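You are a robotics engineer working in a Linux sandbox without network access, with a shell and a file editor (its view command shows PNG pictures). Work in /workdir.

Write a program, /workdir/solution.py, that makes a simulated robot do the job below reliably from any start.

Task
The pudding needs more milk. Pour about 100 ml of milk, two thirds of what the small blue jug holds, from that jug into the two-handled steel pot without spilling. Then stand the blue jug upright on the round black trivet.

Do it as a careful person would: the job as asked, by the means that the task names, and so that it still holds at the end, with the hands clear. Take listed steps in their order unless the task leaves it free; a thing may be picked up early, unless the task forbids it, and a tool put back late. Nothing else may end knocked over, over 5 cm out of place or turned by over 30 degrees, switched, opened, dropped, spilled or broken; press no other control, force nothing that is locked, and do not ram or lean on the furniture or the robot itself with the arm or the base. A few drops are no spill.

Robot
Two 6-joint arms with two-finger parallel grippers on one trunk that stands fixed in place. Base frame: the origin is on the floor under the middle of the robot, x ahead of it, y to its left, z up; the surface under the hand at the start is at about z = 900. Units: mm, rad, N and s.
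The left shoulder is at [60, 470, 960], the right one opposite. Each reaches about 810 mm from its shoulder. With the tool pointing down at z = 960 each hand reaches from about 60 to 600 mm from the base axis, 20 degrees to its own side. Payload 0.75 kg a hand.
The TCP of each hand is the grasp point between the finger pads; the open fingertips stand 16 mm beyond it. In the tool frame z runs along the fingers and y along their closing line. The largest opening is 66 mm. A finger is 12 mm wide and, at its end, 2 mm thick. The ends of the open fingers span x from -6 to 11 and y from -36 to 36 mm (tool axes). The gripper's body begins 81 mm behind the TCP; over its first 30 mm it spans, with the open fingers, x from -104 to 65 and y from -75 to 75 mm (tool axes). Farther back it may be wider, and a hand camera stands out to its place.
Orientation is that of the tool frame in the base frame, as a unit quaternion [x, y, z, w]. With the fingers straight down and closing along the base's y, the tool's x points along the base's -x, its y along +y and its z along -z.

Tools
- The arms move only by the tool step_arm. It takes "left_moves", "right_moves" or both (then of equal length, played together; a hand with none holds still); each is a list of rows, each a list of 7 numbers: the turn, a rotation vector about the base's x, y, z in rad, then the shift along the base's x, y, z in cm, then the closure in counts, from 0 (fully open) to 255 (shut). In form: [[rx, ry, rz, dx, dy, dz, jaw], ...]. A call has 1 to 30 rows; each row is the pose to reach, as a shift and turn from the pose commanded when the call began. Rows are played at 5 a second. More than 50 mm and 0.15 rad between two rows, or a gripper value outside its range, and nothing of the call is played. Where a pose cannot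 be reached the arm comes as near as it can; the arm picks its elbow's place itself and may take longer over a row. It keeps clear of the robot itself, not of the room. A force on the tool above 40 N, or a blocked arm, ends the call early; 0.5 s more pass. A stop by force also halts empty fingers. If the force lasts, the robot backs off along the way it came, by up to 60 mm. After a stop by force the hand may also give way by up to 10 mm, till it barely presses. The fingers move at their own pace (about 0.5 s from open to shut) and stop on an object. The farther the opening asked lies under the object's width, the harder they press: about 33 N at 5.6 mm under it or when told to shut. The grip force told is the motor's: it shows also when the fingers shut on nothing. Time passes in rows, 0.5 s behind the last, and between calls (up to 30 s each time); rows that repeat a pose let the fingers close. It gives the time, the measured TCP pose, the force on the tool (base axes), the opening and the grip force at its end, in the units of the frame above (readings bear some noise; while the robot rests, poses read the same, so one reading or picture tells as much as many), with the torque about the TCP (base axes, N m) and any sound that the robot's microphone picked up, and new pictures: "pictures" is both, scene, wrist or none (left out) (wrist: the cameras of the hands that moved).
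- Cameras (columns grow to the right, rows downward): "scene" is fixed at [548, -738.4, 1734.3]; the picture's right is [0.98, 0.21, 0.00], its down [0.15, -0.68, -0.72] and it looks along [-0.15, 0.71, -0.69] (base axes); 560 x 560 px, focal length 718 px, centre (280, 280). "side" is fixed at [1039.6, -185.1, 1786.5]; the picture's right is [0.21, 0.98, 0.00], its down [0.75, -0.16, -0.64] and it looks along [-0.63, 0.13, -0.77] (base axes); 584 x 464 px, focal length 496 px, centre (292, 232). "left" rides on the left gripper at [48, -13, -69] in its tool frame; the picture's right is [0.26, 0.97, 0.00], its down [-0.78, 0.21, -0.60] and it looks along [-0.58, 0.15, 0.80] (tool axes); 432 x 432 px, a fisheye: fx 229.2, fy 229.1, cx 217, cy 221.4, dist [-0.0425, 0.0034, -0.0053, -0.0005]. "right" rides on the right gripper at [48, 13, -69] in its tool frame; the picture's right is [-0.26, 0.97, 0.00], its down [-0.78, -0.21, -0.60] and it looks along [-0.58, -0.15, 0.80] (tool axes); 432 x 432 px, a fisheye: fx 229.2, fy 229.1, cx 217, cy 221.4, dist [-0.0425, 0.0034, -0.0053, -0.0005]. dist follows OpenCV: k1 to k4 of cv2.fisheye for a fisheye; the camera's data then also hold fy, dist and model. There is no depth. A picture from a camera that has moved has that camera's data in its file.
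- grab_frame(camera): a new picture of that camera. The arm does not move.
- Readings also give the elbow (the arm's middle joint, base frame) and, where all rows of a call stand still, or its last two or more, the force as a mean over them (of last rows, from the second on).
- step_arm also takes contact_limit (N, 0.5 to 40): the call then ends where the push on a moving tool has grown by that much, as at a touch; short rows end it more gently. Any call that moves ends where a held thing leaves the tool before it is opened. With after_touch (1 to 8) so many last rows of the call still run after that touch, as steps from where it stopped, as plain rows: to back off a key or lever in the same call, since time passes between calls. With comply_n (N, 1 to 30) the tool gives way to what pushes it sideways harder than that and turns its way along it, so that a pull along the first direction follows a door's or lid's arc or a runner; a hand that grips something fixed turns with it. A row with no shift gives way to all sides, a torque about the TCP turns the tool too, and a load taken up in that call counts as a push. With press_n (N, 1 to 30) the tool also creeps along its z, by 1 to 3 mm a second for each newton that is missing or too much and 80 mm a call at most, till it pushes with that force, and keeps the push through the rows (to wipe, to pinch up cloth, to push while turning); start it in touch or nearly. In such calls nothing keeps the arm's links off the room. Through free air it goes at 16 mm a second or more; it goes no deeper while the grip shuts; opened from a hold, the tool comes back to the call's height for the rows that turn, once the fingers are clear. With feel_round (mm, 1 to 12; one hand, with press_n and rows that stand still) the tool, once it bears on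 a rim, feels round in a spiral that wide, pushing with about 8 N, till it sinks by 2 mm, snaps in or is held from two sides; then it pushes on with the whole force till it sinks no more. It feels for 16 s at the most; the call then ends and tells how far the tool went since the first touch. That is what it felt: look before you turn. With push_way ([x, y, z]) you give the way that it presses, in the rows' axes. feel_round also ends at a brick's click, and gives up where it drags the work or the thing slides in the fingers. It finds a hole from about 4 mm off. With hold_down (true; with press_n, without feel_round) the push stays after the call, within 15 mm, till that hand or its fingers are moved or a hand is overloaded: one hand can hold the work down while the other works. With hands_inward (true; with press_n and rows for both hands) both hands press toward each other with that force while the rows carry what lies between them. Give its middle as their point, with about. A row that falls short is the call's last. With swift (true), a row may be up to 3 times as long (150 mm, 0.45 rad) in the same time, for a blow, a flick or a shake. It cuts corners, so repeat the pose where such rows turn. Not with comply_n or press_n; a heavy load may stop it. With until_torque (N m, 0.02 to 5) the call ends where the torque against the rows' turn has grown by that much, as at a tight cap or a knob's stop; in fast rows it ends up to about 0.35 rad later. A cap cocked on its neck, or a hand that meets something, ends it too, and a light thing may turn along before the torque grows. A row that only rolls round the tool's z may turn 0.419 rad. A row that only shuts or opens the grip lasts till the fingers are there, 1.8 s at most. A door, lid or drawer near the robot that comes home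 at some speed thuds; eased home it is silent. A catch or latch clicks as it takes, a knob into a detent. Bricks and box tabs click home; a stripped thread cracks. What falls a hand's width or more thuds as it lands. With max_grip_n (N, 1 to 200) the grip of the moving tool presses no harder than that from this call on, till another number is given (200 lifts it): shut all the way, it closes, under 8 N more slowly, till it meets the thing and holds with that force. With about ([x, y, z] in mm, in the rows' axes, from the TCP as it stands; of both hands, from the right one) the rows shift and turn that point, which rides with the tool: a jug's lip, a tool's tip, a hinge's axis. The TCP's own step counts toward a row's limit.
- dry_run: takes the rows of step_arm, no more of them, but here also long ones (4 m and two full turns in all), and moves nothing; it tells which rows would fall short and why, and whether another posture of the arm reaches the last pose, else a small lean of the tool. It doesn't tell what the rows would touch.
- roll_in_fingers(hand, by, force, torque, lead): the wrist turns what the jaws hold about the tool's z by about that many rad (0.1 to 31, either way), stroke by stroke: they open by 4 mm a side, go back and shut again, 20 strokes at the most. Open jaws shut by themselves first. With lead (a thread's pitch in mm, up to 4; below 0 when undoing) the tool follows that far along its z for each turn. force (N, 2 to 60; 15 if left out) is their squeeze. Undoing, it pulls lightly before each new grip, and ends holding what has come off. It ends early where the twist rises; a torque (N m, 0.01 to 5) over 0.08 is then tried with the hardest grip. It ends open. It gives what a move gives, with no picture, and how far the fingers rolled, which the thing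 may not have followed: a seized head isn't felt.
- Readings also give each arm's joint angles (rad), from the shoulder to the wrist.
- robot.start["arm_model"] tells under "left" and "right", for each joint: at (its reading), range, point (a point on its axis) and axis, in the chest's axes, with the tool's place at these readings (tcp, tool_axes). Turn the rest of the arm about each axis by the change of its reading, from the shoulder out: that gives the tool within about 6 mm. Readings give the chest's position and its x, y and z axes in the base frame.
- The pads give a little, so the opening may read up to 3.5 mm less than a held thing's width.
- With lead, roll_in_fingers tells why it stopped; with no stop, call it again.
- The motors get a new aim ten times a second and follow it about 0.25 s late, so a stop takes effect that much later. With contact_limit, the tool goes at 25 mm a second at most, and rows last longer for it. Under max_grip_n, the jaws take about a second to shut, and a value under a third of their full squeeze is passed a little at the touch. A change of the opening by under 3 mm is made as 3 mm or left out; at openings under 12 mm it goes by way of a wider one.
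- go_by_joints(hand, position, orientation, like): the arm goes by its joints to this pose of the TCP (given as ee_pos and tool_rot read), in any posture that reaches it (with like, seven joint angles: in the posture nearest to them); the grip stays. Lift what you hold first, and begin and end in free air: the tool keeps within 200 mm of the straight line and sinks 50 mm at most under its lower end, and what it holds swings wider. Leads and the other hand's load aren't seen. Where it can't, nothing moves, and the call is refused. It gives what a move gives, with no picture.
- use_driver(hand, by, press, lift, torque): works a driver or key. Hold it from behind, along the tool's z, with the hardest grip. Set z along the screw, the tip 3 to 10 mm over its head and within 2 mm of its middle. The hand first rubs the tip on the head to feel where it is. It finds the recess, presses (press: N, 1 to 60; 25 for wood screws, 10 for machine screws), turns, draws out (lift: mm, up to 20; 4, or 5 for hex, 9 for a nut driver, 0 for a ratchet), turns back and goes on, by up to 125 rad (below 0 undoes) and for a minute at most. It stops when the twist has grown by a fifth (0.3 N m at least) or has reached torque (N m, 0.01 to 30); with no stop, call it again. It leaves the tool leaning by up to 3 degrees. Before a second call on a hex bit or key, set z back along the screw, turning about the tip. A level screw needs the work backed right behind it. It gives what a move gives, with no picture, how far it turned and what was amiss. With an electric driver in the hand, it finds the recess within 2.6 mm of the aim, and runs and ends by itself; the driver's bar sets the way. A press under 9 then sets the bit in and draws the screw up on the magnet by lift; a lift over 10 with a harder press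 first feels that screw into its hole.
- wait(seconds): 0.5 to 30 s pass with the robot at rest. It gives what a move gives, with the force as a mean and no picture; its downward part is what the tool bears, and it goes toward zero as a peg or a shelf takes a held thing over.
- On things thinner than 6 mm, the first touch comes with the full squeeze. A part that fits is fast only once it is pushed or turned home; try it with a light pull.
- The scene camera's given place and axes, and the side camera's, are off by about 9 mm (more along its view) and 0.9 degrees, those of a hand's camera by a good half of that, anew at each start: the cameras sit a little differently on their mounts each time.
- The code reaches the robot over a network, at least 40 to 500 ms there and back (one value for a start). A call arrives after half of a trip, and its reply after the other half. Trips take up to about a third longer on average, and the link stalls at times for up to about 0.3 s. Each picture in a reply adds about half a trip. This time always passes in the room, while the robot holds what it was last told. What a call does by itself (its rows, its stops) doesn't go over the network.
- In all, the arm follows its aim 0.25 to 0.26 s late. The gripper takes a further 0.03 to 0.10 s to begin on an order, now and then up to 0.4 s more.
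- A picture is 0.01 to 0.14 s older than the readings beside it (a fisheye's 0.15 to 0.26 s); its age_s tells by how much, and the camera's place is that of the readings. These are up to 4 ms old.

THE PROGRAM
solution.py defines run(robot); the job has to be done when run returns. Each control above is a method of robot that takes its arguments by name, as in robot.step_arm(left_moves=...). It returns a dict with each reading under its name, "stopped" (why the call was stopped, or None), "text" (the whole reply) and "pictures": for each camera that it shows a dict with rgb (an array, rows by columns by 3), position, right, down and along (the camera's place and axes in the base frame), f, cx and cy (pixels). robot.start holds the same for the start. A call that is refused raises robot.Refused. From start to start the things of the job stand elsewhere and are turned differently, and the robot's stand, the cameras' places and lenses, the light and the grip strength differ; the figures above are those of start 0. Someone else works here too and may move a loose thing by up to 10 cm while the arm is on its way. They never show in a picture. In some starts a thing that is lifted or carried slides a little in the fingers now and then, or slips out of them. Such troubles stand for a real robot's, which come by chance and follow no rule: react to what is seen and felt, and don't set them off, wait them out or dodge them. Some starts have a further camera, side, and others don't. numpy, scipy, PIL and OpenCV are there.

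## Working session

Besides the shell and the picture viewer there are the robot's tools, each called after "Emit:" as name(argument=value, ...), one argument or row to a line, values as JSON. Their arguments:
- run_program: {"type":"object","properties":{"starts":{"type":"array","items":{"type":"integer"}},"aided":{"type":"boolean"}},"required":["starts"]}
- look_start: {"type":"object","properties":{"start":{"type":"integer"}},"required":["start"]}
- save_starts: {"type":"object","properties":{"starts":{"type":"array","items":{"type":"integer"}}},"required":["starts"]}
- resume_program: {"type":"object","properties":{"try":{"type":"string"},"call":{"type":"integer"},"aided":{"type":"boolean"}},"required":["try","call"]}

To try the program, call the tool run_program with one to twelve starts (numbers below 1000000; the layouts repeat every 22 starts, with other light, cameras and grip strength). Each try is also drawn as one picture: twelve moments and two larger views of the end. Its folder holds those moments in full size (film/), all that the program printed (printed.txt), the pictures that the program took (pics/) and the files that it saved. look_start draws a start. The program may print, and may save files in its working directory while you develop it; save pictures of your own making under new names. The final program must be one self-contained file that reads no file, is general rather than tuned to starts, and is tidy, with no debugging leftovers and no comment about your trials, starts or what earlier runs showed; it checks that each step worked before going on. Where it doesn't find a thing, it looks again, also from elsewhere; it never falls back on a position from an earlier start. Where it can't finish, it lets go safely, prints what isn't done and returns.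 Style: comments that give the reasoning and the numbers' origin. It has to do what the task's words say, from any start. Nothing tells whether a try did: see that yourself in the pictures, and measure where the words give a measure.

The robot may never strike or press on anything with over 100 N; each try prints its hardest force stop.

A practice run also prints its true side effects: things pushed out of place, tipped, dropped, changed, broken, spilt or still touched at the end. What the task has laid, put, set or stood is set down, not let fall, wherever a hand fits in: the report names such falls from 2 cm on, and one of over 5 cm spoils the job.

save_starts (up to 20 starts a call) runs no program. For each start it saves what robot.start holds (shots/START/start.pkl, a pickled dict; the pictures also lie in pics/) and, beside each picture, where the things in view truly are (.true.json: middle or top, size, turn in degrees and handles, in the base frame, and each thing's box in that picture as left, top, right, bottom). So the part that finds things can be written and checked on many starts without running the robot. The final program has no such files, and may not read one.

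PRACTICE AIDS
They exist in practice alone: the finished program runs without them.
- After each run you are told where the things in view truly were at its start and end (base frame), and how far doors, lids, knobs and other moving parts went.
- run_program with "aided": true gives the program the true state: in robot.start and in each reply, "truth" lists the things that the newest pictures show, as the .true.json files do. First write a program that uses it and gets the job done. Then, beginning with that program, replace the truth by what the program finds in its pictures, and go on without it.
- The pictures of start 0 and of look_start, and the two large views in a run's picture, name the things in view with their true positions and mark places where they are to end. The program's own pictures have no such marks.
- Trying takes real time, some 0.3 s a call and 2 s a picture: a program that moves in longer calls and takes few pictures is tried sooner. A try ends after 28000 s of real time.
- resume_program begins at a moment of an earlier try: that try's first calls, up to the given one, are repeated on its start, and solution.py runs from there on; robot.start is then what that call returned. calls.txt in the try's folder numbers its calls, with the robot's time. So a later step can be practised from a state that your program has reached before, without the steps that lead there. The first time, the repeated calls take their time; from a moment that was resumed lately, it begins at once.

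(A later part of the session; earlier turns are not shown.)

```bash
cd /workdir; cat dev/p2_things.py
```

```text
# ---------------------------------------------------------------------------------------------- the jug
# Its shape, fitted to pictures from all sides: the body's radius over the height, and the handle's middle line.
PROFILE = CubicSpline([1, 6, 14, 22, 30, 38, 48, 58, 68, 78, 86, 93, 98.5],
                      [27.62, 29.31, 31.96, 34.44, 36.56, 37.12, 35.67, 33.46, 31.19, 29.39, 29.42, 30.39, 31.07],
                      bc_type='natural')
HANDLE = np.array([[-28.04, 77.85], [-38.62, 85.73], [-51.77, 86.69], [-65.12, 79.78], [-71.79, 65.57],
                   [-66.65, 49.17], [-50.89, 32.11], [-35.48, 29.3]])
WALL, GLAZE = 3., 78.  # the wall's thickness; inside, the blue glaze reaches down to this height
LIP, MOUTH, MIDDLE = np.array([37., 0., 100.]), 100 * UP, 60 * UP


def rings(r, z, phi=np.linspace(-np.pi, np.pi, 73)):
    """Level rings round the jug's axis, drawn out toward the spout in the top 25 mm."""
    r, z = np.asarray(r, float)[:, None], np.asarray(z, float)[:, None]
    r = r + 8.51 * np.clip((z - 75) / 25, 0, 1) ** 0.81 * np.exp(-(wrap(phi) / 0.34) ** 2)
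    return np.stack([r * np.cos(phi), r * np.sin(phi), z + 0 * phi], -1)


class JugShape:
    """The jug's blue surface. Views are given in the jug's frame."""

    def __init__(self):
        z, a, inner = np.linspace(1, 98.5, 27), np.linspace(0, np.pi, 5)[1:], np.linspace(95, GLAZE, 5)
        r = PROFILE(z)
        self.body = rings(np.r_[r[0] - 4, r[0] - 1, r, r[-1] + WALL / 2 * (np.cos(a) - 1), PROFILE(inner) - WALL],
                          np.r_[0, 0.1, z, 98.5 + WALL / 2 * np.sin(a), inner])
        line, t = CubicSpline(np.arange(8), HANDLE, bc_type='natural'), np.linspace(0, 7, 24)
        n, a = unit(line(t, 1))[:, ::-1] * [1, -1], np.linspace(0, 2 * np.pi, 13)
        xz = line(t)[:, None] + 4.11 * np.cos(a)[None, :, None] * n[:, None]  # the handle is 8 by 12 mm thick
        self.handle = np.stack([xz[..., 0], 6.22 * np.sin(a) + 0 * xz[..., 0], xz[..., 1]], -1)
        self.normals = [unit(np.cross(np.gradient(G, axis=1), np.gradient(G, axis=0)))
                        for G in (self.body, self.handle)]
        self.normals[1] *= -np.sign(self.normals[1][13, 0, 0])
        self.hull = np.r_[self.body[[1, 12, 29], :72:6].reshape(-1, 3), self.handle[6:20:3, :12:3].reshape(-1, 3)]

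    def mask(self, view, zoom=1, inside=False):
        """The pixels that are blue; with inside, also those of the white inside."""
        mask = np.zeros(np.array(view.blue.shape) * zoom, np.uint8)
        body, handle = (np.round(((view.project(G) + 0.5) * zoom - 0.5).clip(-3000, 3000) * 16).astype(np.int32)
                        for G in (self.body, self.handle))
        for uv in (body[:-7], handle):
            for k in range(len(uv) - 1):
                cv2.fillConvexPoly(mask, cv2.convexHull(uv[k:k + 2].reshape(-1, 2)), 1, 8, 4)
        if view.eye[2] > MOUTH[2] and not inside:
            white = np.ones_like(mask)
            for uv in body[-8:]:
                white &= cv2.fillPoly(np.zeros_like(mask), [uv], 1, 8, 4)
            mask &= 1 - white
        return mask

    def outline(self, view):
        """Points where the blue ends in the picture, and their outward normals there."""
        X, N = [], []
        for G, n in zip((self.body, self.handle), self.normals):
            facing = ((G - view.eye) * n).sum(-1)
            for a, b in ((np.s_[:-1], np.s_[1:]), (np.s_[:, :-1], np.s_[:, 1:])):
                cut = facing[a] * facing[b] < 0
                t = (facing[a][cut] / (facing[a][cut] - facing[b][cut]))[:, None]
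                X.append(G[a][cut] * (1 - t) + G[b][cut] * t)
                N.append(n[a][cut] * (1 - t) + n[b][cut] * t)
        X, N = np.concatenate(X), np.concatenate(N)
        uv = view.project(X)
        N = unit(view.project(X + 0.05 * N) - uv + 1e-12)
        mask, seen = self.mask(view, 2), view.shows(uv)
        for d, blue in ((-1.5, 1), (1.5, 0), (3, 0)):
            seen &= map_coordinates(mask, ((uv + d * N) * 2 + 0.5).T[::-1], order=0, cval=2) == blue
        return X[seen], N[seen]


JUG = JugShape()


def fit_jug(view, J, error=8., lean=0.1):
    """Lays the jug's outline on the blue edges, from a pose that is off by up to error and lean.

    Gives the pose and the share of the outline that lies on an edge: over 0.8 for a good fit in plain
    view, under 0.4 for a wrong one.
    """
    def moved(x):
        R = turn(x[:3])
        return J @ frame(R, MIDDLE - R @ MIDDLE + x[3:])

    x = np.zeros(6)
    for reach in np.round(np.geomspace(max(error * view.scale(apply(J, MIDDLE)), 2), 1.6, 8).clip(2)):
        X, N = JUG.outline(view.within(moved(x)))
        if len(X) < 30:
            return J, 0.
        miss, fall = steepest(view.blue, view.within(moved(x)).project(X), N, reach)
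        sharp = fall > max(4., 0.25 * np.percentile(fall, 70))
        x = improve(x, lambda x: (view.within(moved(x)).project(X) * N).sum(1), miss,
                    sharp / (1 + (3 * miss / reach) ** 2) ** 2 / (reach / 2) ** 2, [lean, lean, 0.5, 25, 25, 25])
    return moved(x), np.mean(sharp & (abs(miss) < 1))


def blueness(view):
    """About 0.4 on the jug and 0 on white or grey things, whatever the light's colour."""
    white = view.soft[view.grey >= np.percentile(view.grey, 70)].mean(0)
    r, g, b = np.moveaxis(view.soft * white.mean() / white, -1, 0)
    return ((b - np.maximum(r, g)) / (b + 15)).astype(np.float32) * view.free


def match(view, blue, J, span):
    """Slides the jug's silhouette by up to span mm to where it covers the blue best: the overlap and that pose."""
    mask = JUG.mask(view.within(J))
    x, y, w, h = cv2.boundingRect(mask)
    if min(w, h) < 8:
        return 0., J
    n = int(span * view.scale(apply(J, MIDDLE))) + 1
    shape = np.pad(mask[y:y + h, x:x + w], 5).astype(np.float32)

    def total(image, weight):
        window = np.pad(image.astype(np.float32), n + 5)[y:y + h + 2 * n + 10, x:x + w + 2 * n + 10]
        return cv2.matchTemplate(window, weight, cv2.TM_CCORR)

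    either = np.maximum(total(view.free, shape) + total(blue, 1 - shape), 0.35 * shape.sum())
    _, overlap, _, (dx, dy) = cv2.minMaxLoc(total(blue, shape) / either)
    R = turn(np.cross(*view.ray(np.array([[0, 0], [dx - n, dy - n]]) + [x + w / 2, y + h / 2])))
    return overlap, pivoted(J, R, view.eye)


def refind_jug(view, guesses, span):
    """The best fit from among rough guesses, which may be off by span across the view."""
    blue = np.clip(6 * blueness(view) - 0.5, 0, 1)
    matches = sorted((match(view, blue, J, span) for J in guesses), key=lambda m: -m[0])
    return max((fit_jug(view, J) for _, J in matches[:3]), key=lambda fit: fit[1])


def find_jug(view, base):
    """The jug standing at the height base anywhere in the picture: its pose (or None) and the fit's share."""
    blue = blueness(view)
    core = cv2.morphologyEx((blue > 0.22).astype(np.uint8), cv2.MORPH_OPEN, np.ones((3, 3)))
    count, labels, stats, middles = cv2.connectedComponentsWithStats(
        cv2.morphologyEx(core, cv2.MORPH_CLOSE, np.ones((9, 9))))
    found = [(0., None, 0.)]
    for k in range(1, count):
        spot = view.on_plane(middles[k], base + MIDDLE[2])
        size = stats[k, cv2.CC_STAT_AREA] / view.scale(spot) ** 2  # the whole jug shows about 6000 square mm
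        if not 500 < size < 20000 or not all(a < c < b for c, (a, b) in zip(spot, AREA)):
            continue
        share, tries = np.clip(2.5 * blue / np.percentile(blue[labels == k], 70) - 0.6, 0, 1), []
        for yaw in rad(np.arange(0, 360, 15)):
            middle = spot
            for span in (45, 12):
                overlap, J = match(view, share, frame(rz(yaw), middle - MIDDLE), span)
                middle = view.on_plane(view.project(apply(J, MIDDLE)), spot[2])
            tries.append((overlap, frame(rz(yaw), middle - MIDDLE)))
        for overlap, J in sorted(tries, key=lambda t: -t[0])[:4]:
            if overlap > 0.4:
                J, quality = fit_jug(view, J, lean=0.05)
                found.append((quality * match(view, share, J, 0)[0], J, quality))
    return max(found, key=lambda f: f[0])[1:]


def milk_level(view, J):
    """The height at which the jug's shaded far wall meets the bright milk, or None if no such edge shows."""
    local, z = view.within(J), np.arange(8, GLAZE - 4, 0.5)
    X = rings(PROFILE(z) - WALL, z, heading(-local.eye) + np.linspace(-0.7, 0.7, 29))
    uv = local.project(X)
    seen = local.shows(uv) & (norm(local.on_plane(uv, MOUTH[2])[..., :2], axis=-1) < 26.5)  # through the mouth
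    grey, seen = sample(view.grey, uv), seen[:-6] & seen[6:]
    rise = ((grey[:-6] - grey[6:]) * seen).sum(1) / np.maximum(seen.sum(1), 12)
    k, step = summit(rise[None])
    return z[3] + 0.5 * k[0] if step[0] > 0.12 else None


# --------------------------------------------------------------------------------------- pot and trivet
RIM_Z, RIM_IN, RIM_OUT, PUDDING_Z = 1001., 105., 115.5, 938.  # the pot's flanged rim, and what is in it
EAR_Z, EAR_R, EAR_AT = 985., 46., 111.  # its handles are loops of this radius, this far from its middle
TRIVET_Z, TRIVET_R = 918., 90.
GRID, BORDER = 2., 60  # views from above: mm a pixel, and the pixels by which they exceed AREA


def from_above(view, z):
    """The level plane at the height z as the view shows it: its points, their grey, and which are seen."""
    x, y = (np.arange(a - GRID * BORDER, b + GRID * BORDER, GRID) for a, b in AREA)
    X = np.stack(np.broadcast_arrays(x[:, None], y[None], z), -1)
    uv = view.project(X)
    seen = view.shows(uv) & (unit(X - view.eye) @ view.pose[:3, 2] > 0.45)
    return X, sample(view.grey, uv), cv2.erode(seen.astype(np.uint8), np.ones((3, 3)))


def edges(grey, seen, strong):
    """The gradient as a complex number, of a size that levels off at 1 for strong edges."""
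    g = (cv2.Sobel(grey, cv2.CV_32F, 0, 1) + 1j * cv2.Sobel(grey, cv2.CV_32F, 1, 0)) / 8 * seen
    return g / np.sqrt(abs(g) ** 2 + strong ** 2)


def ring_mean(image, r0, r1, order=0):
    """The mean over a ring round each pixel. Of edges, order 1 takes the outward part; of their squares,
    order 2 takes how much more they run along the ring than across it."""
    n = int(r1 / GRID) + 1
    d = GRID * (np.arange(-n, n + 1)[:, None] + 1j * np.arange(-n, n + 1)[None])
    ring = (abs(d) >= r0) & (abs(d) <= r1)
    kernel = ring * np.exp(1j * order * np.angle(d)) / ring.sum()
    return sum(cv2.filter2D(part(image).astype(np.float32), -1, part(kernel), borderType=cv2.BORDER_CONSTANT)
               for part in (np.real, np.imag))


def peak(X, score, least, near):
    """The best place in AREA, or within 13 cm of near: as far as a thing may be moved and misjudged."""
    X, score = X[BORDER:-BORDER, BORDER:-BORDER], score[BORDER:-BORDER, BORDER:-BORDER]
    score = score if near is None else score * (norm((X - near) * FLAT, axis=-1) < 130)
    return X[np.unravel_index(score.argmax(), score.shape)] if score.max() > least else None


SIZES = (0.91, 0.955, 1., 1.045, 1.09)  # a camera that is a few degrees off shows things that much off in size


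def find_pot(view, near=None):
    """The middle of the pot's rim, or None.

    What the steel mirrors varies, but three circles over one another stay: the flange's band of fine lines,
    the light pudding's edge against the wall, and the shadow round the foot.
    """
    X, grey, seen = from_above(view, RIM_Z)
    fine = edges(grey - cv2.GaussianBlur(grey, (0, 0), 3), seen, 0.03) ** 2
    rim = np.max([ring_mean(fine, s * RIM_IN - 1, s * RIM_OUT + 2, 2) for s in SIZES], 0)
    pudding = -ring_mean(edges(*from_above(view, PUDDING_Z)[1:], 0.015), 88, 102, 1)
    foot = ring_mean(edges(*from_above(view, COUNTER + 3)[1:], 0.015), 104, 122, 1)
    score = rim / np.maximum(ring_mean(seen, RIM_IN, RIM_OUT), 0.6) + (pudding + foot) / 2
    return peak(X, score, 0.6 if near is None else 0.4, near)


def find_trivet(view, near=None):
    """The middle of the trivet's top: a dark ring on the light counter. None if not in view."""
    X, grey, seen = from_above(view, TRIVET_Z - 3)
    g = edges(grey, seen, 0.06)
    score = np.max([ring_mean(g, s * TRIVET_R - 3, s * TRIVET_R + 4, 1) /
                    np.maximum(ring_mean(seen, s * TRIVET_R - 3, s * TRIVET_R + 4), 0.45) for s in SIZES], 0)
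    middle = peak(X, score, 0.6, near)
    return None if middle is None else middle + 3 * UP


def find_ears(view, pot):
    """The heading of the line through the pot's handles: where two loops of glints stand out from its wall."""
    headings = rad(np.arange(0, 180, 3))
    arc = level(np.linspace(-1.2, 1.2, 15))[:, None] * np.arange(EAR_R - 14, EAR_R + 4, 1.5)[:, None] + [EAR_AT, 0, 0]
    uv = view.project(np.einsum('hij,arj->hari', rz(np.r_[headings, headings + np.pi]), arc) + pot * FLAT + EAR_Z * UP)
    slope = abs(np.diff(sample(view.grey, uv), axis=2)).mean(2) * view.shows(uv).all(2)
    return headings[(slope / (slope + 0.03)).mean(1).reshape(2, -1).sum(0).argmax()]


def find_bare(view, J):
    """Places on the counter that are over 5 cm from its edge and from all things but the jug."""
    X, grey, seen = from_above(view, COUNTER)
    plain = (seen > 0) & (abs(edges(cv2.GaussianBlur(grey, (0, 0), 1), seen, 0.03)) < 0.75)
    plain &= grey > np.percentile(grey[plain], 75) - 0.7
    jug = cv2.dilate(JUG.mask(view.within(J), inside=True), np.ones((3, 3)), iterations=int(12 * view.scale(J[:3, 3])))
    hidden = sample(jug, view.project(X)) > 0
    _, labels = cv2.connectedComponents(cv2.erode(plain.astype(np.uint8), np.ones((5, 5))))
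    beside = labels[(norm((X - J[:3, 3]) * FLAT, axis=-1) < 120) & (labels > 0)]
    if not len(beside):
        return np.zeros((0, 3))
    top = cv2.dilate((labels == np.bincount(beside).argmax()).astype(np.uint8), np.ones((5, 5)))
    outline = cv2.fillConvexPoly(np.zeros_like(top), cv2.convexHull(cv2.findNonZero(top)), 1)
    room = GRID * cv2.distanceTransform(top | (outline & hidden), cv2.DIST_L2, 5)
    return X[::3, ::3][room[::3, ::3] > 50]
```

```bash
cd /workdir; cat dev/p3_plan.py
```

```text
# ------------------------------------------------------------------------------------------------ plans
# A state of the jug is x, y and z of its mouth, the heading of its spout, and its tilt toward the spout.
# A hold is a hand's pose in the jug's frame. Merits and costs are mm of room to spare.
Hold = namedtuple('Hold', 'side grasp cost pours')
Leg = namedtuple('Leg', 'merit hold path keys')
BACK = 85.  # this far back along the fingers their tips are 5 cm over the jug
LIFT = 18.  # how high the jug is carried: clear of the arm's 1 cm of sag, but with little way to fall if it slips
CLEAR, PLENTY, HOPELESS = 22., 20., -40.  # the least distance from the pot; merits that leave no wish, or no hope


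def posed(state):
    R = rz(state[..., 3]) @ ry(state[..., 4])
    return frame(R, state[..., :3] - R @ MOUTH)


def state_of(J):
    return np.r_[apply(J, MOUTH), heading(J[:3, 1]) - np.pi / 2, np.arctan2(-J[2, 0], J[2, 2])]


def raised(state, d):
    return state + d * np.eye(5)[2]


def between(keys, n):
    return np.concatenate([np.linspace(a, b, n + 1)[1:] for a, b in zip(keys, keys[1:])])


def standing(places):
    """The jug's states on these places, at 24 headings each."""
    return np.array([[*(place + MOUTH), yaw, 0] for place in places for yaw in rad(np.arange(0, 360, 15))])


def pinch(side, where, hand, lean):
    """A pinch of the wall, where degrees from the spout, with the tool leaning along the wall to either hand.

    The pads lie 15 mm under the rim, where the neck is straight enough for them not to creep, and 5 degrees
    outward like the wall below. The lean, toward the camera's side, keeps the wrist within reach. Only a
    pinch abreast of the spout that leans toward it ends up level, and out of the stream, when pouring.
    """
    R = rz(rad(where - 90)) @ rx(rad(5)) @ ry(hand * rad(lean)) @ np.diag([hand, -hand, -1.])
    cost = 3 * (hand == SENSE[side]) + 3 * (abs(where) in (45, 135)) + 8 * (lean > 20)  # the camera sees best outside
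    return Hold(side, frame(R, 27.3 * level(rad(where)) + 84.5 * UP), cost, where == 90 * hand and lean == 20)


HOLDS = [pinch(side, sign * where, hand, lean) for side in SHOULDER for sign in (1, -1)
         for where in range(45, 136, 15) for hand in (1, -1) for lean in (20, 28)]


def ease_at(holds, states):
    """For each hold and state of the standing jug: the room for coming, gripping and lifting."""
    M = posed(states) @ np.array([hold.grasp for hold in holds])[:, None]
    M = np.array([M, backed(M, BACK), shifted(M, LIFT * UP)])
    left = np.array([[hold.side == 'left'] for hold in holds])
    return np.minimum(np.where(left, ease(M, 'left'), ease(M, 'right')).min(0), PLENTY)


class Standing:
    """The goal of standing the jug in one of these states."""

    def __init__(self, states, costs=0.):
        self.states, self.costs = states, costs + np.zeros(len(states))

    def ends(self, hold):
        """The ways in which a route can end, as their keys, their room and their costs."""
        M = posed(self.states) @ hold.grasp
        room = ease(np.array([M, backed(M, 45), shifted(M, LIFT * UP)]), hold.side).min(0)
        return np.stack([raised(self.states, LIFT), self.states], 1), room, self.costs


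class Pouring:
    """The goal of tilting the jug over the pot, from well before the first drop up to the last tilt."""

    def __init__(self, pot, first, last):
        self.pot, self.first = pot, first
        self.tilts = np.r_[first - rad(14), np.linspace(first - rad(4), last, 4)]

    def state(self, hold, yaw, offset, angle):
        """The lip offset from the pot's middle toward the shoulder, and as low as the rim lets jug and hand go."""
        R = rz(yaw) @ ry(angle)
        lowest = ((np.r_[JUG.hull, apply(hold.grasp, HAND_HULL)] - LIP) @ R[2]).min()
        offset = offset + 280 * max(self.first - rad(4) - angle, 0)  # 5 mm a degree nearer while nothing can run yet
        lip = self.pot + offset * unit((SHOULDER[hold.side] - self.pot) * FLAT) + (CLEAR + 4 - lowest) * UP
        return np.r_[lip + R @ (MOUTH - LIP), yaw, angle]

    def ends(self, hold):
        """The spout points back at the shoulder, some 25 degrees off that line so that the wrist stays bent."""
        if not hold.pours:
            return np.zeros((1, 2, 5)), np.array([-np.inf]), np.zeros(1)
        home, keys, costs = (SHOULDER[hold.side] - self.pot) * FLAT, [], []
        for off, offset, near in itertools.product((15, 25, 35), (15, 30, 45), (420, 470)):
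            yaw = heading(home) + SENSE[hold.side] * rad(off)
            entry = self.pot + max(norm(home) - near, 120) * unit(home) + (MOUTH[2] + CLEAR + 10) * UP
            keys.append([np.r_[entry, yaw, rad(12)], *(self.state(hold, yaw, offset, t) for t in self.tilts)])
            costs.append(0.3 * (offset - 15) + 0.1 * abs(off - 25))
        keys = np.array(keys)
        return keys, ease(posed(keys) @ hold.grasp, hold.side).min(1), np.array(costs)


class Planner:
    """Chooses hand, hold and route so that the arm stays at ease and everything clears the pot."""

    def __init__(self, pot, ears, trivet, bare):
        self.pot, self.ears, self.trivet = pot, [pot + s * EAR_AT * level(ears) for s in (1, -1)], trivet
        bare = bare[(self.clearance(bare) > 75) & (norm((bare - trivet) * FLAT, axis=1) > TRIVET_R + 75)]
        left, right = (norm((bare - S) * FLAT, axis=1) for S in SHOULDER.values())
        # Places to change the grip at: the best for both arms alike, and those that favour either.
        picks = {np.maximum(left + bias, right - bias).argmin() for bias in (-70, -35, 0, 35, 70) if len(bare)}
        self.stops = standing(bare[sorted(picks)])

    def clearance(self, X):
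        """How far points are from the pot, taken as three upright cylinders."""
        parts = [(self.pot, RIM_OUT), *((ear, EAR_R) for ear in self.ears)]
        return np.maximum(np.min([norm((X - c) * FLAT, axis=-1) - r for c, r in parts], 0), X[..., 2] - RIM_Z)

    def floor(self, states):
        """The least height of the carried jug's mouth; it has risen over the trivet 2 cm before the foot gets there."""
        near = np.clip((TRIVET_R + 80 - norm((states[..., :3] - self.trivet) * FLAT, axis=-1)) / 30, 0, 1)
        return COUNTER + near * (TRIVET_Z - COUNTER) + LIFT + MOUTH[2]

    def route(self, hold, start, end):
        """The best way from start to the keys of end: turning either way round, bowed toward the shoulder or not."""
        short, legs = wrap(end[0, 3] - start[3]), []
        for spun, bow, high in itertools.product((short, short - np.sign(short) * 2 * np.pi), (0, 60, 120), (0, 0.5, 1)):
            keys = end + (start[3] + spun - end[0, 3]) * np.eye(5)[3]
            middle = (start + keys[0]) / 2
            middle[:3] += bow * unit((SHOULDER[hold.side] - middle[:3]) * FLAT)
            middle[0] = max(middle[0], min(start[0], end[0, 0]))  # not out over the counter's edge
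            middle[2] = min(start[2], end[0, 2]) + high * abs(start[2] - end[0, 2])
            path = np.r_[[start], between([start, middle, keys[0]], 16)]
            path[:, 2] = np.maximum(path[:, 2], self.floor(path))
            J = posed(np.r_[path, between(keys, 4)])
            M = J @ hold.grasp
            if abs(np.diff(inverse(M, hold.side), axis=0)).max() < 0.6:  # else a roll joint would pass its end
                free = self.clearance(np.concatenate([apply(J, JUG.hull), apply(M, HAND_HULL)], 1)).min()
                room = min(ease(M, hold.side).min(), PLENTY, PLENTY + 5 * (free - CLEAR))
                legs.append(Leg(room - 0.02 * bow - high - 0.5 * abs(spun), hold, path, keys))
        return max(legs, key=lambda leg: leg.merit, default=Leg(-np.inf, hold, None, None))

    def direct(self, holds, start, goal, held=False):
        """The best single leg. The room at its two ends bounds its merit, so only few routes need to be tried."""
        options = []
        for hold, here in zip(holds, [PLENTY] if held else ease_at(holds, start[None])[:, 0]):
            if here > HOPELESS:
                options += [(min(here, room) - hold.cost - cost, here, cost, hold, keys)
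                            for keys, room, cost in zip(*goal.ends(hold)) if room > HOPELESS]
        best = Leg(-np.inf, None, None, None)
        for bound, here, cost, hold, keys in sorted(options, key=lambda option: -option[0])[:30]:
            if bound > best.merit + 2:
                leg = self.route(hold, start, keys)
                merit = min(min(here, leg.merit) - hold.cost - cost, bound)
                best = leg._replace(merit=merit) if merit > best.merit else best
        return best

    def plan(self, holds, start, goal, held):
        """The next leg, and whether it ends at the goal rather than at a place to change the grip."""
        leg = self.direct(holds, start, goal, held)
        if leg.merit >= 0 or not len(self.stops):
            return leg, True
        first = ease_at(holds, self.stops)
        first = first if held else np.minimum(first, ease_at(holds, start[None]))
        there = [[max(np.minimum(room, PLENTY) - cost)] for _, room, cost in map(goal.ends, HOLDS)]
        second = np.minimum(ease_at(HOLDS, self.stops), there)
        bounds = np.minimum(*((room - [[hold.cost] for hold in some]).max(0)
                              for room, some in ((first, holds), (second, HOLDS))))
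        best, final, merit = leg, True, leg.merit + 10  # a change of grip has to be worth its while
        for k in np.argsort(-bounds, kind='stable')[:40]:
            if bounds[k] > merit + 2:
                leg = self.direct(holds, start, Standing(self.stops[[k]]), held)
                both = min(leg.merit, self.direct(HOLDS, self.stops[k], goal).merit) if leg.merit > merit else merit
                if both > merit:
                    best, final, merit = leg._replace(merit=both), False, both
        return best, final
```

```bash
cd /workdir; head -c 28000 dev/p4_job.py
```

```text
# ---------------------------------------------------------------------------------------------- the job
WANTED, STATED, SLACK = 100., 150., 15.  # ml: to be poured, in the jug as the task says, and "about"
# From the jug's shape: the ml under each level, and the tilt at which it runs over with so many ml in it.
LEVELS = [10, 20, 30, 40, 50, 60, 70], [2, 28, 60, 96, 130, 160, 185]
BRIM = [20, 50, 100, 150, 190], rad([79, 72, 63, 54, 44])
PARK = {side: frame(np.diag([-1., 1, -1]), [300, S[1], 1160]) for side, S in SHOULDER.items()}  # beside the work
SHALLOW = 91.  # pads higher than this on the wall sit on the flared rim, where the jug creeps


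class Hand(Arm):
    """An arm with its camera, and with what it has learnt about its own errors."""

    def __init__(self, robot, side):
        super().__init__(robot, side)
        self.mount, self.open_pictures = nominal_mount(side), [robot.start['pictures'][side]]
        self.askew, self.offset = np.eye(3), np.zeros(3)

    def look(self, calibrate=False):
        picture = self.robot.grab_frame(camera=self.side)['pictures'][self.side]
        if self.opening > 64:
            self.open_pictures.append(picture)
        if calibrate:
            mount, share = find_mount(self.open_pictures[-6:], self.side)
            if share < 0.5:
                raise Hitch(f'cannot make out the {self.side} fingers')
            self.mount = mount
        view = View(picture, self.mount)
        # The lens is dark from 60 degrees off its axis, and the finger rail fills the picture's foot.
        y, x = (np.indices(view.free.shape) - view.c[::-1, None, None]) / view.f[0]
        view = view.without(finger_mask(view, self.opening) | (np.hypot(x, y) > 1) | (y > 0.63))
        return view.at(self.pose @ self.mount)

    def righted(self, M, R):
        """A pose that this hand's camera gives, turned about the TCP: its place is read well, its bearing is not."""
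        return pivoted(M, R, self.pose[:3, 3])

    def look_level(self):
        view = self.look()
        return view.at(self.righted(view.pose, plumb(straight_edges(view))))

    def face(self, target, distance, elevation, high):
        """Brings the camera to where it shows target high rad above the picture's middle, clear of the fingers."""
        poses, merits = [], []
        for aside, up in itertools.product(rad([0, 15, -15, 30, -30, 50, -50]), (UP, -UP)):
            along = -np.cos(elevation) * level(self.toward(target) + aside) - np.sin(elevation) * UP
            right = unit(np.cross(along, up))
            camera = frame(np.array([right, np.cross(along, right), along]).T @ rx(-high), target - distance * along)
            poses.append(camera @ inv(self.mount))
            headroom = apply(poses[-1], OPEN_HULL)[:, 2].min() - ALOFT
            merits.append(min(ease(poses[-1], self.side), PLENTY + headroom, PLENTY) - 15 * abs(aside))
        self.jaw = OPEN
        self.swing(poses[np.argmax(merits)])

    def park(self):
        if gap(self.pose, PARK[self.side]) > 40:
            self.swing(PARK[self.side])

    def learn(self, read, R):
        """Notes that a jug which is read so is truly turned as R. The joints' play and sag turn with the arm's plane."""
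        Z = rz(self.toward(read[:3, 3]))
        self.askew = Z.T @ read[:3, :3] @ R.T @ Z

    def as_read(self, J):
        Z = rz(self.toward(J[:3, 3]))
        return shifted(pivoted(J, Z @ self.askew @ Z.T, apply(J, MOUTH)), self.offset)

    def as_true(self, J):
        Z = rz(self.toward(J[:3, 3]))
        return shifted(pivoted(J, Z @ self.askew.T @ Z.T, apply(J, MOUTH)), -self.offset)


class Job:
    def __init__(self, robot):
        self.robot, self.hands = robot, {side: Hand(robot, side) for side in SHOULDER}
        self.aims = {camera: None for camera in ('scene', 'side') if camera in robot.start['pictures']}
        self.jug = self.pot = self.ears = self.trivet = self.bare = None
        self.hand = self.hold = None  # the hand that is at the jug, and its hold once it has shut
        self.way_back = None  # while the jug is over the pot: how it leaves
        self.full = self.left = None  # ml in the jug at first, and now
        self.gauged = True  # whether the milk's level has been seen since the last pour

    # ---- seeing

    def fixed_view(self, camera):
        return View(self.robot.grab_frame(camera=camera)['pictures'][camera], self.aims[camera])

    def views(self):
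        """The fixed cameras; these again with the free hands out of their way; then those hands' own cameras."""
        yield from map(self.fixed_view, self.aims)
        free = [hand for hand in self.hands.values() if hand is not self.hand]
        for hand in free:
            hand.park()
        yield from map(self.fixed_view, self.aims)
        for hand in free:
            for x, y in (450, 250), (500, 100), (400, 0):
                hand.face(np.array([x, -SENSE[hand.side] * y, COUNTER]), 400, rad(55), rad(22))
                yield hand.look_level()
            hand.park()

    def search(self, find, name):
        for view in self.views():
            found = find(view)
            if found is not None:
                return found
        raise Stuck(f'no camera shows {name}')

    def off_trivet(self, J):
        return np.inf if self.trivet is None else norm((J[:3, 3] - self.trivet) * FLAT)

    def upright(self, hand, J):
        """The true pose of a standing jug that a hand reads as J."""
        J = hand.righted(J, turn(np.cross(J[:3, 2], UP)))
        return shifted(J, ((TRIVET_Z if self.off_trivet(J) < TRIVET_R else COUNTER) - J[2, 3]) * UP)

    @staticmethod
    def standing_jug(view):
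        J, share = find_jug(view, COUNTER)
        return J if share > 0.6 and tilt(J) < 0.25 else None

    def sight(self, hand, view, guess=None):
        """Finds the standing jug in a hand's view, first near the guess. Notes its true pose, gives the one read."""
        J, share = (None, 0) if guess is None else refind_jug(view, [guess], 30)
        if share < 0.7:
            J = self.standing_jug(view)
            J, share = (J, 0) if J is None else fit_jug(view, J)
        if share < 0.6 or tilt(J) > 0.25:
            self.jug = None
            raise Hitch('the jug is not standing where it was')
        self.jug = self.upright(hand, J)
        return J

    def gauge(self, hand):
        """A look into the standing jug, just steep enough to see its far wall down to the milk: the ml, or None."""
        self.make_way(hand)
        expected = np.interp(self.left or STATED, *LEVELS[::-1])
        hand.face(apply(self.jug, MOUTH), 190, np.arctan((MOUTH[2] - expected + 18) / 58), rad(18))
        view = hand.look()
        height = milk_level(view, self.sight(hand, view))
        return None if height is None else np.interp(height, *LEVELS)

    def survey(self):
        """Brings the places of pot and trivet up to date. Tells whether the trivet was seen.

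        A fixed camera is aimed a degree or two wrong, some cm at its distance. The hands know better where
        the jug is, so the camera's aim is first set right by the jug.
        """
        pot = trivet = None
        for camera in self.aims:
            view = self.fixed_view(camera)
            J, share = refind_jug(view, [self.jug], 70)
            if share > 0.6:
                seen, known = (unit(apply(M, MIDDLE) - view.eye) for M in (J, self.jug))
                self.aims[camera] = pivoted(view.pose, turn(np.cross(seen, known)), view.eye)
            if self.aims[camera] is not None:
                view = view.at(self.aims[camera])
                view = view.without(JUG.mask(view.within(self.jug), inside=True))
                pot = find_pot(view) if pot is None else pot
                trivet = find_trivet(view) if trivet is None else trivet
            if pot is not None and trivet is not None:
                break
        self.pot, self.trivet = self.pot if pot is None else pot, self.trivet if trivet is None else trivet
        return trivet is not None

    def scout(self):
        """A hand looks at the pot's handles and at the counter before it, which the fixed cameras may not see."""
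        hand = self.hands['right']
        self.make_way(hand)
        hand.face(self.pot * FLAT + [-150, 30, COUNTER], 390, rad(52), rad(24))
        view = hand.look_level()
        self.pot = find_pot(view, self.pot)
        if self.pot is None:
            raise Hitch('the pot is not where it was')
        self.ears, self.bare = find_ears(view, self.pot), find_bare(view, self.jug)

    def look_round(self):
        """Finds whatever is not known, at first or after a surprise."""
        if self.jug is None:
            self.jug = self.search(self.standing_jug, 'the jug standing')
            milk = self.gauge(min(self.hands.values(), key=lambda hand: norm(SHOULDER[hand.side] - self.jug[:3, 3])))
            if self.full is None:
                self.full = self.left = milk if milk is not None and abs(milk - STATED) < 50 else STATED
        self.survey()
        if self.pot is None:
            self.pot = self.search(find_pot, 'the pot')
        if self.trivet is None:
            self.trivet = self.search(find_trivet, 'the trivet')
        if self.bare is None:
            self.scout()

    # ---- handling

    def other(self, hand):
        return next(other for other in self.hands.values() if other is not hand)

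    def make_way(self, hand):
        self.other(hand).park()

    def held(self):
        """The pose of the held jug as its arm reads it."""
        return self.hand.pose @ inv(self.hold.grasp)

    def pick(self, hold):
        """Comes down over the jug's wall in steps, each aimed by a new picture, then shuts and lifts."""
        hand, planned = self.hands[hold.side], self.jug
        self.make_way(hand)
        hand.jaw = OPEN
        hand.swing(backed(planned @ hold.grasp, BACK))
        J = self.sight(hand, hand.look(calibrate=True), planned)
        if gap(self.jug, planned) > 30 or norm(rotvec(self.jug, planned)) > 0.3:
            return  # it has been moved, so another hold may be better
        self.hand, hand.jaw = hand, AJAR
        for back in (45, 20, 0):  # the tips are 12 mm over the rim, 12 mm under it, and home
            hand.trace([backed(J @ hold.grasp, back)], step=6)
            hand.settle(1.)
            aimed, (J, share) = J, fit_jug(hand.look(), J)
            if share < 0.45 or gap(J @ hold.grasp, aimed @ hold.grasp) > 12:
                raise Hitch('the jug shifted under the fingers')
        true = self.upright(hand, J)
        hand.learn(J, true[:3, :3])
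        hand.offset = apply(J, MOUTH) - apply(true, MOUTH)
        hand.grip(SHUT)
        if not 2 < hand.opening < 12:
            raise Hitch('the fingers did not shut on the wall')
        self.hold = hold._replace(grasp=inv(J) @ hand.pose, cost=0)
        self.check_hold()
        self.carry([raised(state_of(true), LIFT)], step=5)
        hand.settle(3.)
        self.check_hold()

    def check_hold(self):
        """Sees how the jug lies in the fingers by now. Tells whether it is still held well."""
        hand, J = self.hand, self.held()
        view = hand.look()
        fit, share = fit_jug(view, J)
        if share < 0.7:
            guesses = [shifted(J @ pivoted(np.eye(4), ry(a), MOUTH), -d * UP) for a in (0, -0.25, 0.25) for d in (0, 15)]
            fit, share = max((fit, share), refind_jug(view, guesses, 20), key=lambda f: f[1])
        grasp = inv(fit) @ hand.pose
        if share > 0.45 and abs(norm(grasp[:2, 3]) - 28) < 8 and grasp[2, 3] < 114:  # the wall is between the tips
            self.hold = self.hold._replace(grasp=grasp)
        elif hand.opening < 2:
            self.hold = None
            raise Hitch('the jug has slipped out of the fingers')
        self.jug = hand.as_true(self.held())
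        return self.hold.grasp[2, 3] < SHALLOW

    def carry(self, states, **pace):
        self.hand.trace([self.hand.as_read(J) @ self.hold.grasp for J in posed(np.array(states))], **pace)
        self.jug = self.hand.as_true(self.held())

    def set_down(self, state):
        self.carry([raised(state, 14)], step=6)
        self.hand.settle(2.)
        self.hand.touch_down(50)
        self.let_go()

    def let_go(self):
        """Opens, draws the fingers off the wall without brushing it, and sees that the jug stands."""
        hand, grasp, J = self.hand, self.hold.grasp, self.held()
        hand.grip(AJAR)
        self.hold = None
        J, share = fit_jug(hand.look(), J)
        if share > 0.5:
            hand.trace([backed(frame(hand.pose[:3, :3], (J @ grasp)[:3, 3]), 12)], step=5)
        self.withdraw()
        self.sight(hand, hand.look(), J)

    def withdraw(self):
        """Draws the empty hand back along its tapered fingers, which sweeps nothing, till the tips are 3 cm over a jug."""
        hand = self.hand
        base = TRIVET_Z if self.off_trivet(hand.pose) < TRIVET_R else COUNTER
        hand.trace([backed(hand.pose, max(base + MOUTH[2] + 50 - hand.pose[2, 3], 1))], step=8)
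        self.hand = None

    def bring(self, goal):
        """Takes one step toward the goal: picks the jug up, or carries it. Gives the leg once it is at the goal."""
        held = self.hold is not None
        leg, final = Planner(self.pot, self.ears, self.trivet, self.bare).plan(
            [self.hold] if held else HOLDS, state_of(self.jug), goal, held)
        if leg.merit < HOPELESS - 20:
            raise Stuck('the arms cannot reach far enough')
        if not held:
            self.pick(leg.hold)
            return None
        way = norm(np.diff(leg.path[:, :3], axis=0), axis=1).sum()
        for part in np.array_split(leg.path, int(way / 90) + 1):
            self.carry(part, step=7, twist=0.05)
            if not self.check_hold() and self.put_down_here():
                return None
        if not final:
            self.set_down(leg.keys[-1])
        return leg if final else None

    def put_down_here(self):
        """Stands the jug where it is, if it is low over the counter or the trivet and not over the trivet's edge."""
        off, state = self.off_trivet(self.jug), state_of(self.jug)
        base = TRIVET_Z if off < TRIVET_R else COUNTER
        if abs(off - TRIVET_R) < 42 or self.jug[2, 3] > base + 50:
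            return False
        self.set_down(np.r_[state[:2], base + MOUTH[2], state[3], 0])
        return True

    # ---- pouring

    def watch(self, watcher, lines):
        """The jug's true tilt, as the idle hand sees it from the side. The holding arm learns from it.

        The idle hand is at rest, so the edges from all its pictures, kept in lines, add up.
        """
        hand, view = self.hand, watcher.look()
        J = refind_jug(view, [self.jug], 45)[0]
        hidden = finger_mask(view.within(J @ self.hold.grasp), hand.opening)
        J, share = fit_jug(view.without(hidden), J)
        if share < 0.55:
            raise Hitch('the idle hand cannot make out the jug')
        for X in (apply(J @ self.hold.grasp, OPEN_HULL), apply(J, JUG.hull)):
            cv2.fillConvexPoly(hidden, cv2.convexHull(view.project(X).astype(np.int32)), 1)
        lines.append(straight_edges(view.without(hidden)))
        R = plumb(np.concatenate(lines))
        hand.learn(self.held(), R @ J[:3, :3])
        self.jug = hand.as_true(self.held())
        pot = find_pot(view.at(watcher.righted(view.pose, R)).without(JUG.mask(view.within(J), inside=True)), self.pot)
        if pot is None and len(lines) == 1 or pot is not None and norm(pot - self.pot) > 30:
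            self.pot = pot
            raise Hitch('the pot is not where it was')
        return state_of(self.jug)[4]

    def pour(self):
        """Tilts the jug, 4 degrees a second, to where no more than the rest stays in it. Repeating this does no harm."""
        last = np.interp(self.full - WANTED, *BRIM)
        leg = self.bring(Pouring(self.pot, np.interp(self.left, *BRIM), last))
        if leg is None or self.hold.grasp[2, 3] > SHALLOW:
            return
        hand, watcher, keys, lines = self.hand, self.other(self.hand), leg.keys, []
        self.way_back = keys[:3], hand.askew
        self.carry(between(keys[:2], 4), step=9, twist=0.04)
        watcher.face(self.pot + 70 * UP + 15 * level(hand.toward(self.pot)), 290, rad(30), rad(22))
        angle, self.gauged = self.watch(watcher, lines), False
        for state in [*keys[2:-1], *(keys[-1] - rad(short) * np.eye(5)[4] for short in (2.5, 0, 0, 0))]:
            if angle < state[4] - rad(0.5):
                self.carry([state], step=6, twist=0.015)
                angle = self.watch(watcher, lines)
        self.robot.wait(seconds=5)
        self.left = np.interp(-max(angle, self.watch(watcher, lines)), -BRIM[1], BRIM[0])
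        self.leave_pot()

    def leave_pot(self):
        """Tips the jug back over the pot, lets the last drop fall there, and takes it out from over the rim."""
        (entry, ready, brim), askew = self.way_back
        angle = state_of(self.hand.as_true(self.held()))[4]
        if angle > brim[4]:
            self.carry([brim], step=6, twist=0.04)
            self.robot.wait(seconds=1.5)
        self.make_way(self.hand)
        self.hand.askew = askew
        self.carry([ready, entry] if angle > ready[4] else [entry], step=9, twist=0.05)
        self.way_back = None
        self.check_hold()

    def stand(self):
        """Stands the jug on the trivet: in its middle, or as little toward the shoulder as the reach demands."""
        trivet, side = self.trivet, min(SHOULDER, key=lambda side: norm(SHOULDER[side] - self.trivet))
        states = standing([trivet + d * unit((SHOULDER[side] - trivet) * FLAT) for d in (0, 10, 20, 30, 40)])
        # The foot stays wholly on the trivet up to 60 mm off its middle; the handle should not hang out far either.
        off = norm((apply(posed(states), [[0, 0, 0], [-18, 0, 0]]) - trivet) * FLAT, axis=-1).max(1)
        leg = self.bring(Standing(states[off < 48], 0.4 * off[off < 48]))
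        if leg is None:
            return
        if not self.survey():
            view = self.hand.look_level()
            self.trivet = find_trivet(view.without(JUG.mask(view.within(self.jug), inside=True)), trivet)
        if self.trivet is not None and norm(self.trivet - trivet) < 20:
            self.set_down(leg.keys[-1] + np.r_[self.trivet - trivet, 0, 0])

    # ---- the whole

    def step(self):
        """Looks, and does the next thing that is due. Tells whether all is done."""
        self.look_round()
        if self.hold is None and not self.gauged:
            nearest = min(self.hands.values(), key=lambda hand: gap(hand.pose, self.jug))
            self.seen_milk, self.gauged = self.gauge(nearest), True
        if self.full - self.left < WANTED - SLACK:
            self.pour()
        elif self.hold is not None or self.off_trivet(self.jug) > 56:
            self.stand()
        else:
            return True
        return False

    def recover(self):
        """Gets back to a state that can be planned from."""
        if self.hold is not None and self.way_back is not None:
            self.leave_pot()
        elif self.hold is not None:
            self.check_hold()
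        elif self.hand is not None:
            self.way_back = self.jug = None
            if self.hand.jaw == SHUT and self.hand.opening > 1:
                self.hand.grip(AJAR)
            self.withdraw()

    def finish(self):
        for hand in self.hands.values():
            hand.park()


def run(robot):
    job, troubled, hitches = Job(robot), False, 0
    try:
        for _ in range(30):
            try:
                if troubled:
                    job.recover()
                troubled = False
                if job.step():
                    break
            except Hitch as hitch:
                print('Hitch:', hitch)
                troubled, hitches = True, hitches + 1
                if hitches > 4:
                    break
    except Stuck as reason:
        print('Stuck:', reason)
    job.finish()
```

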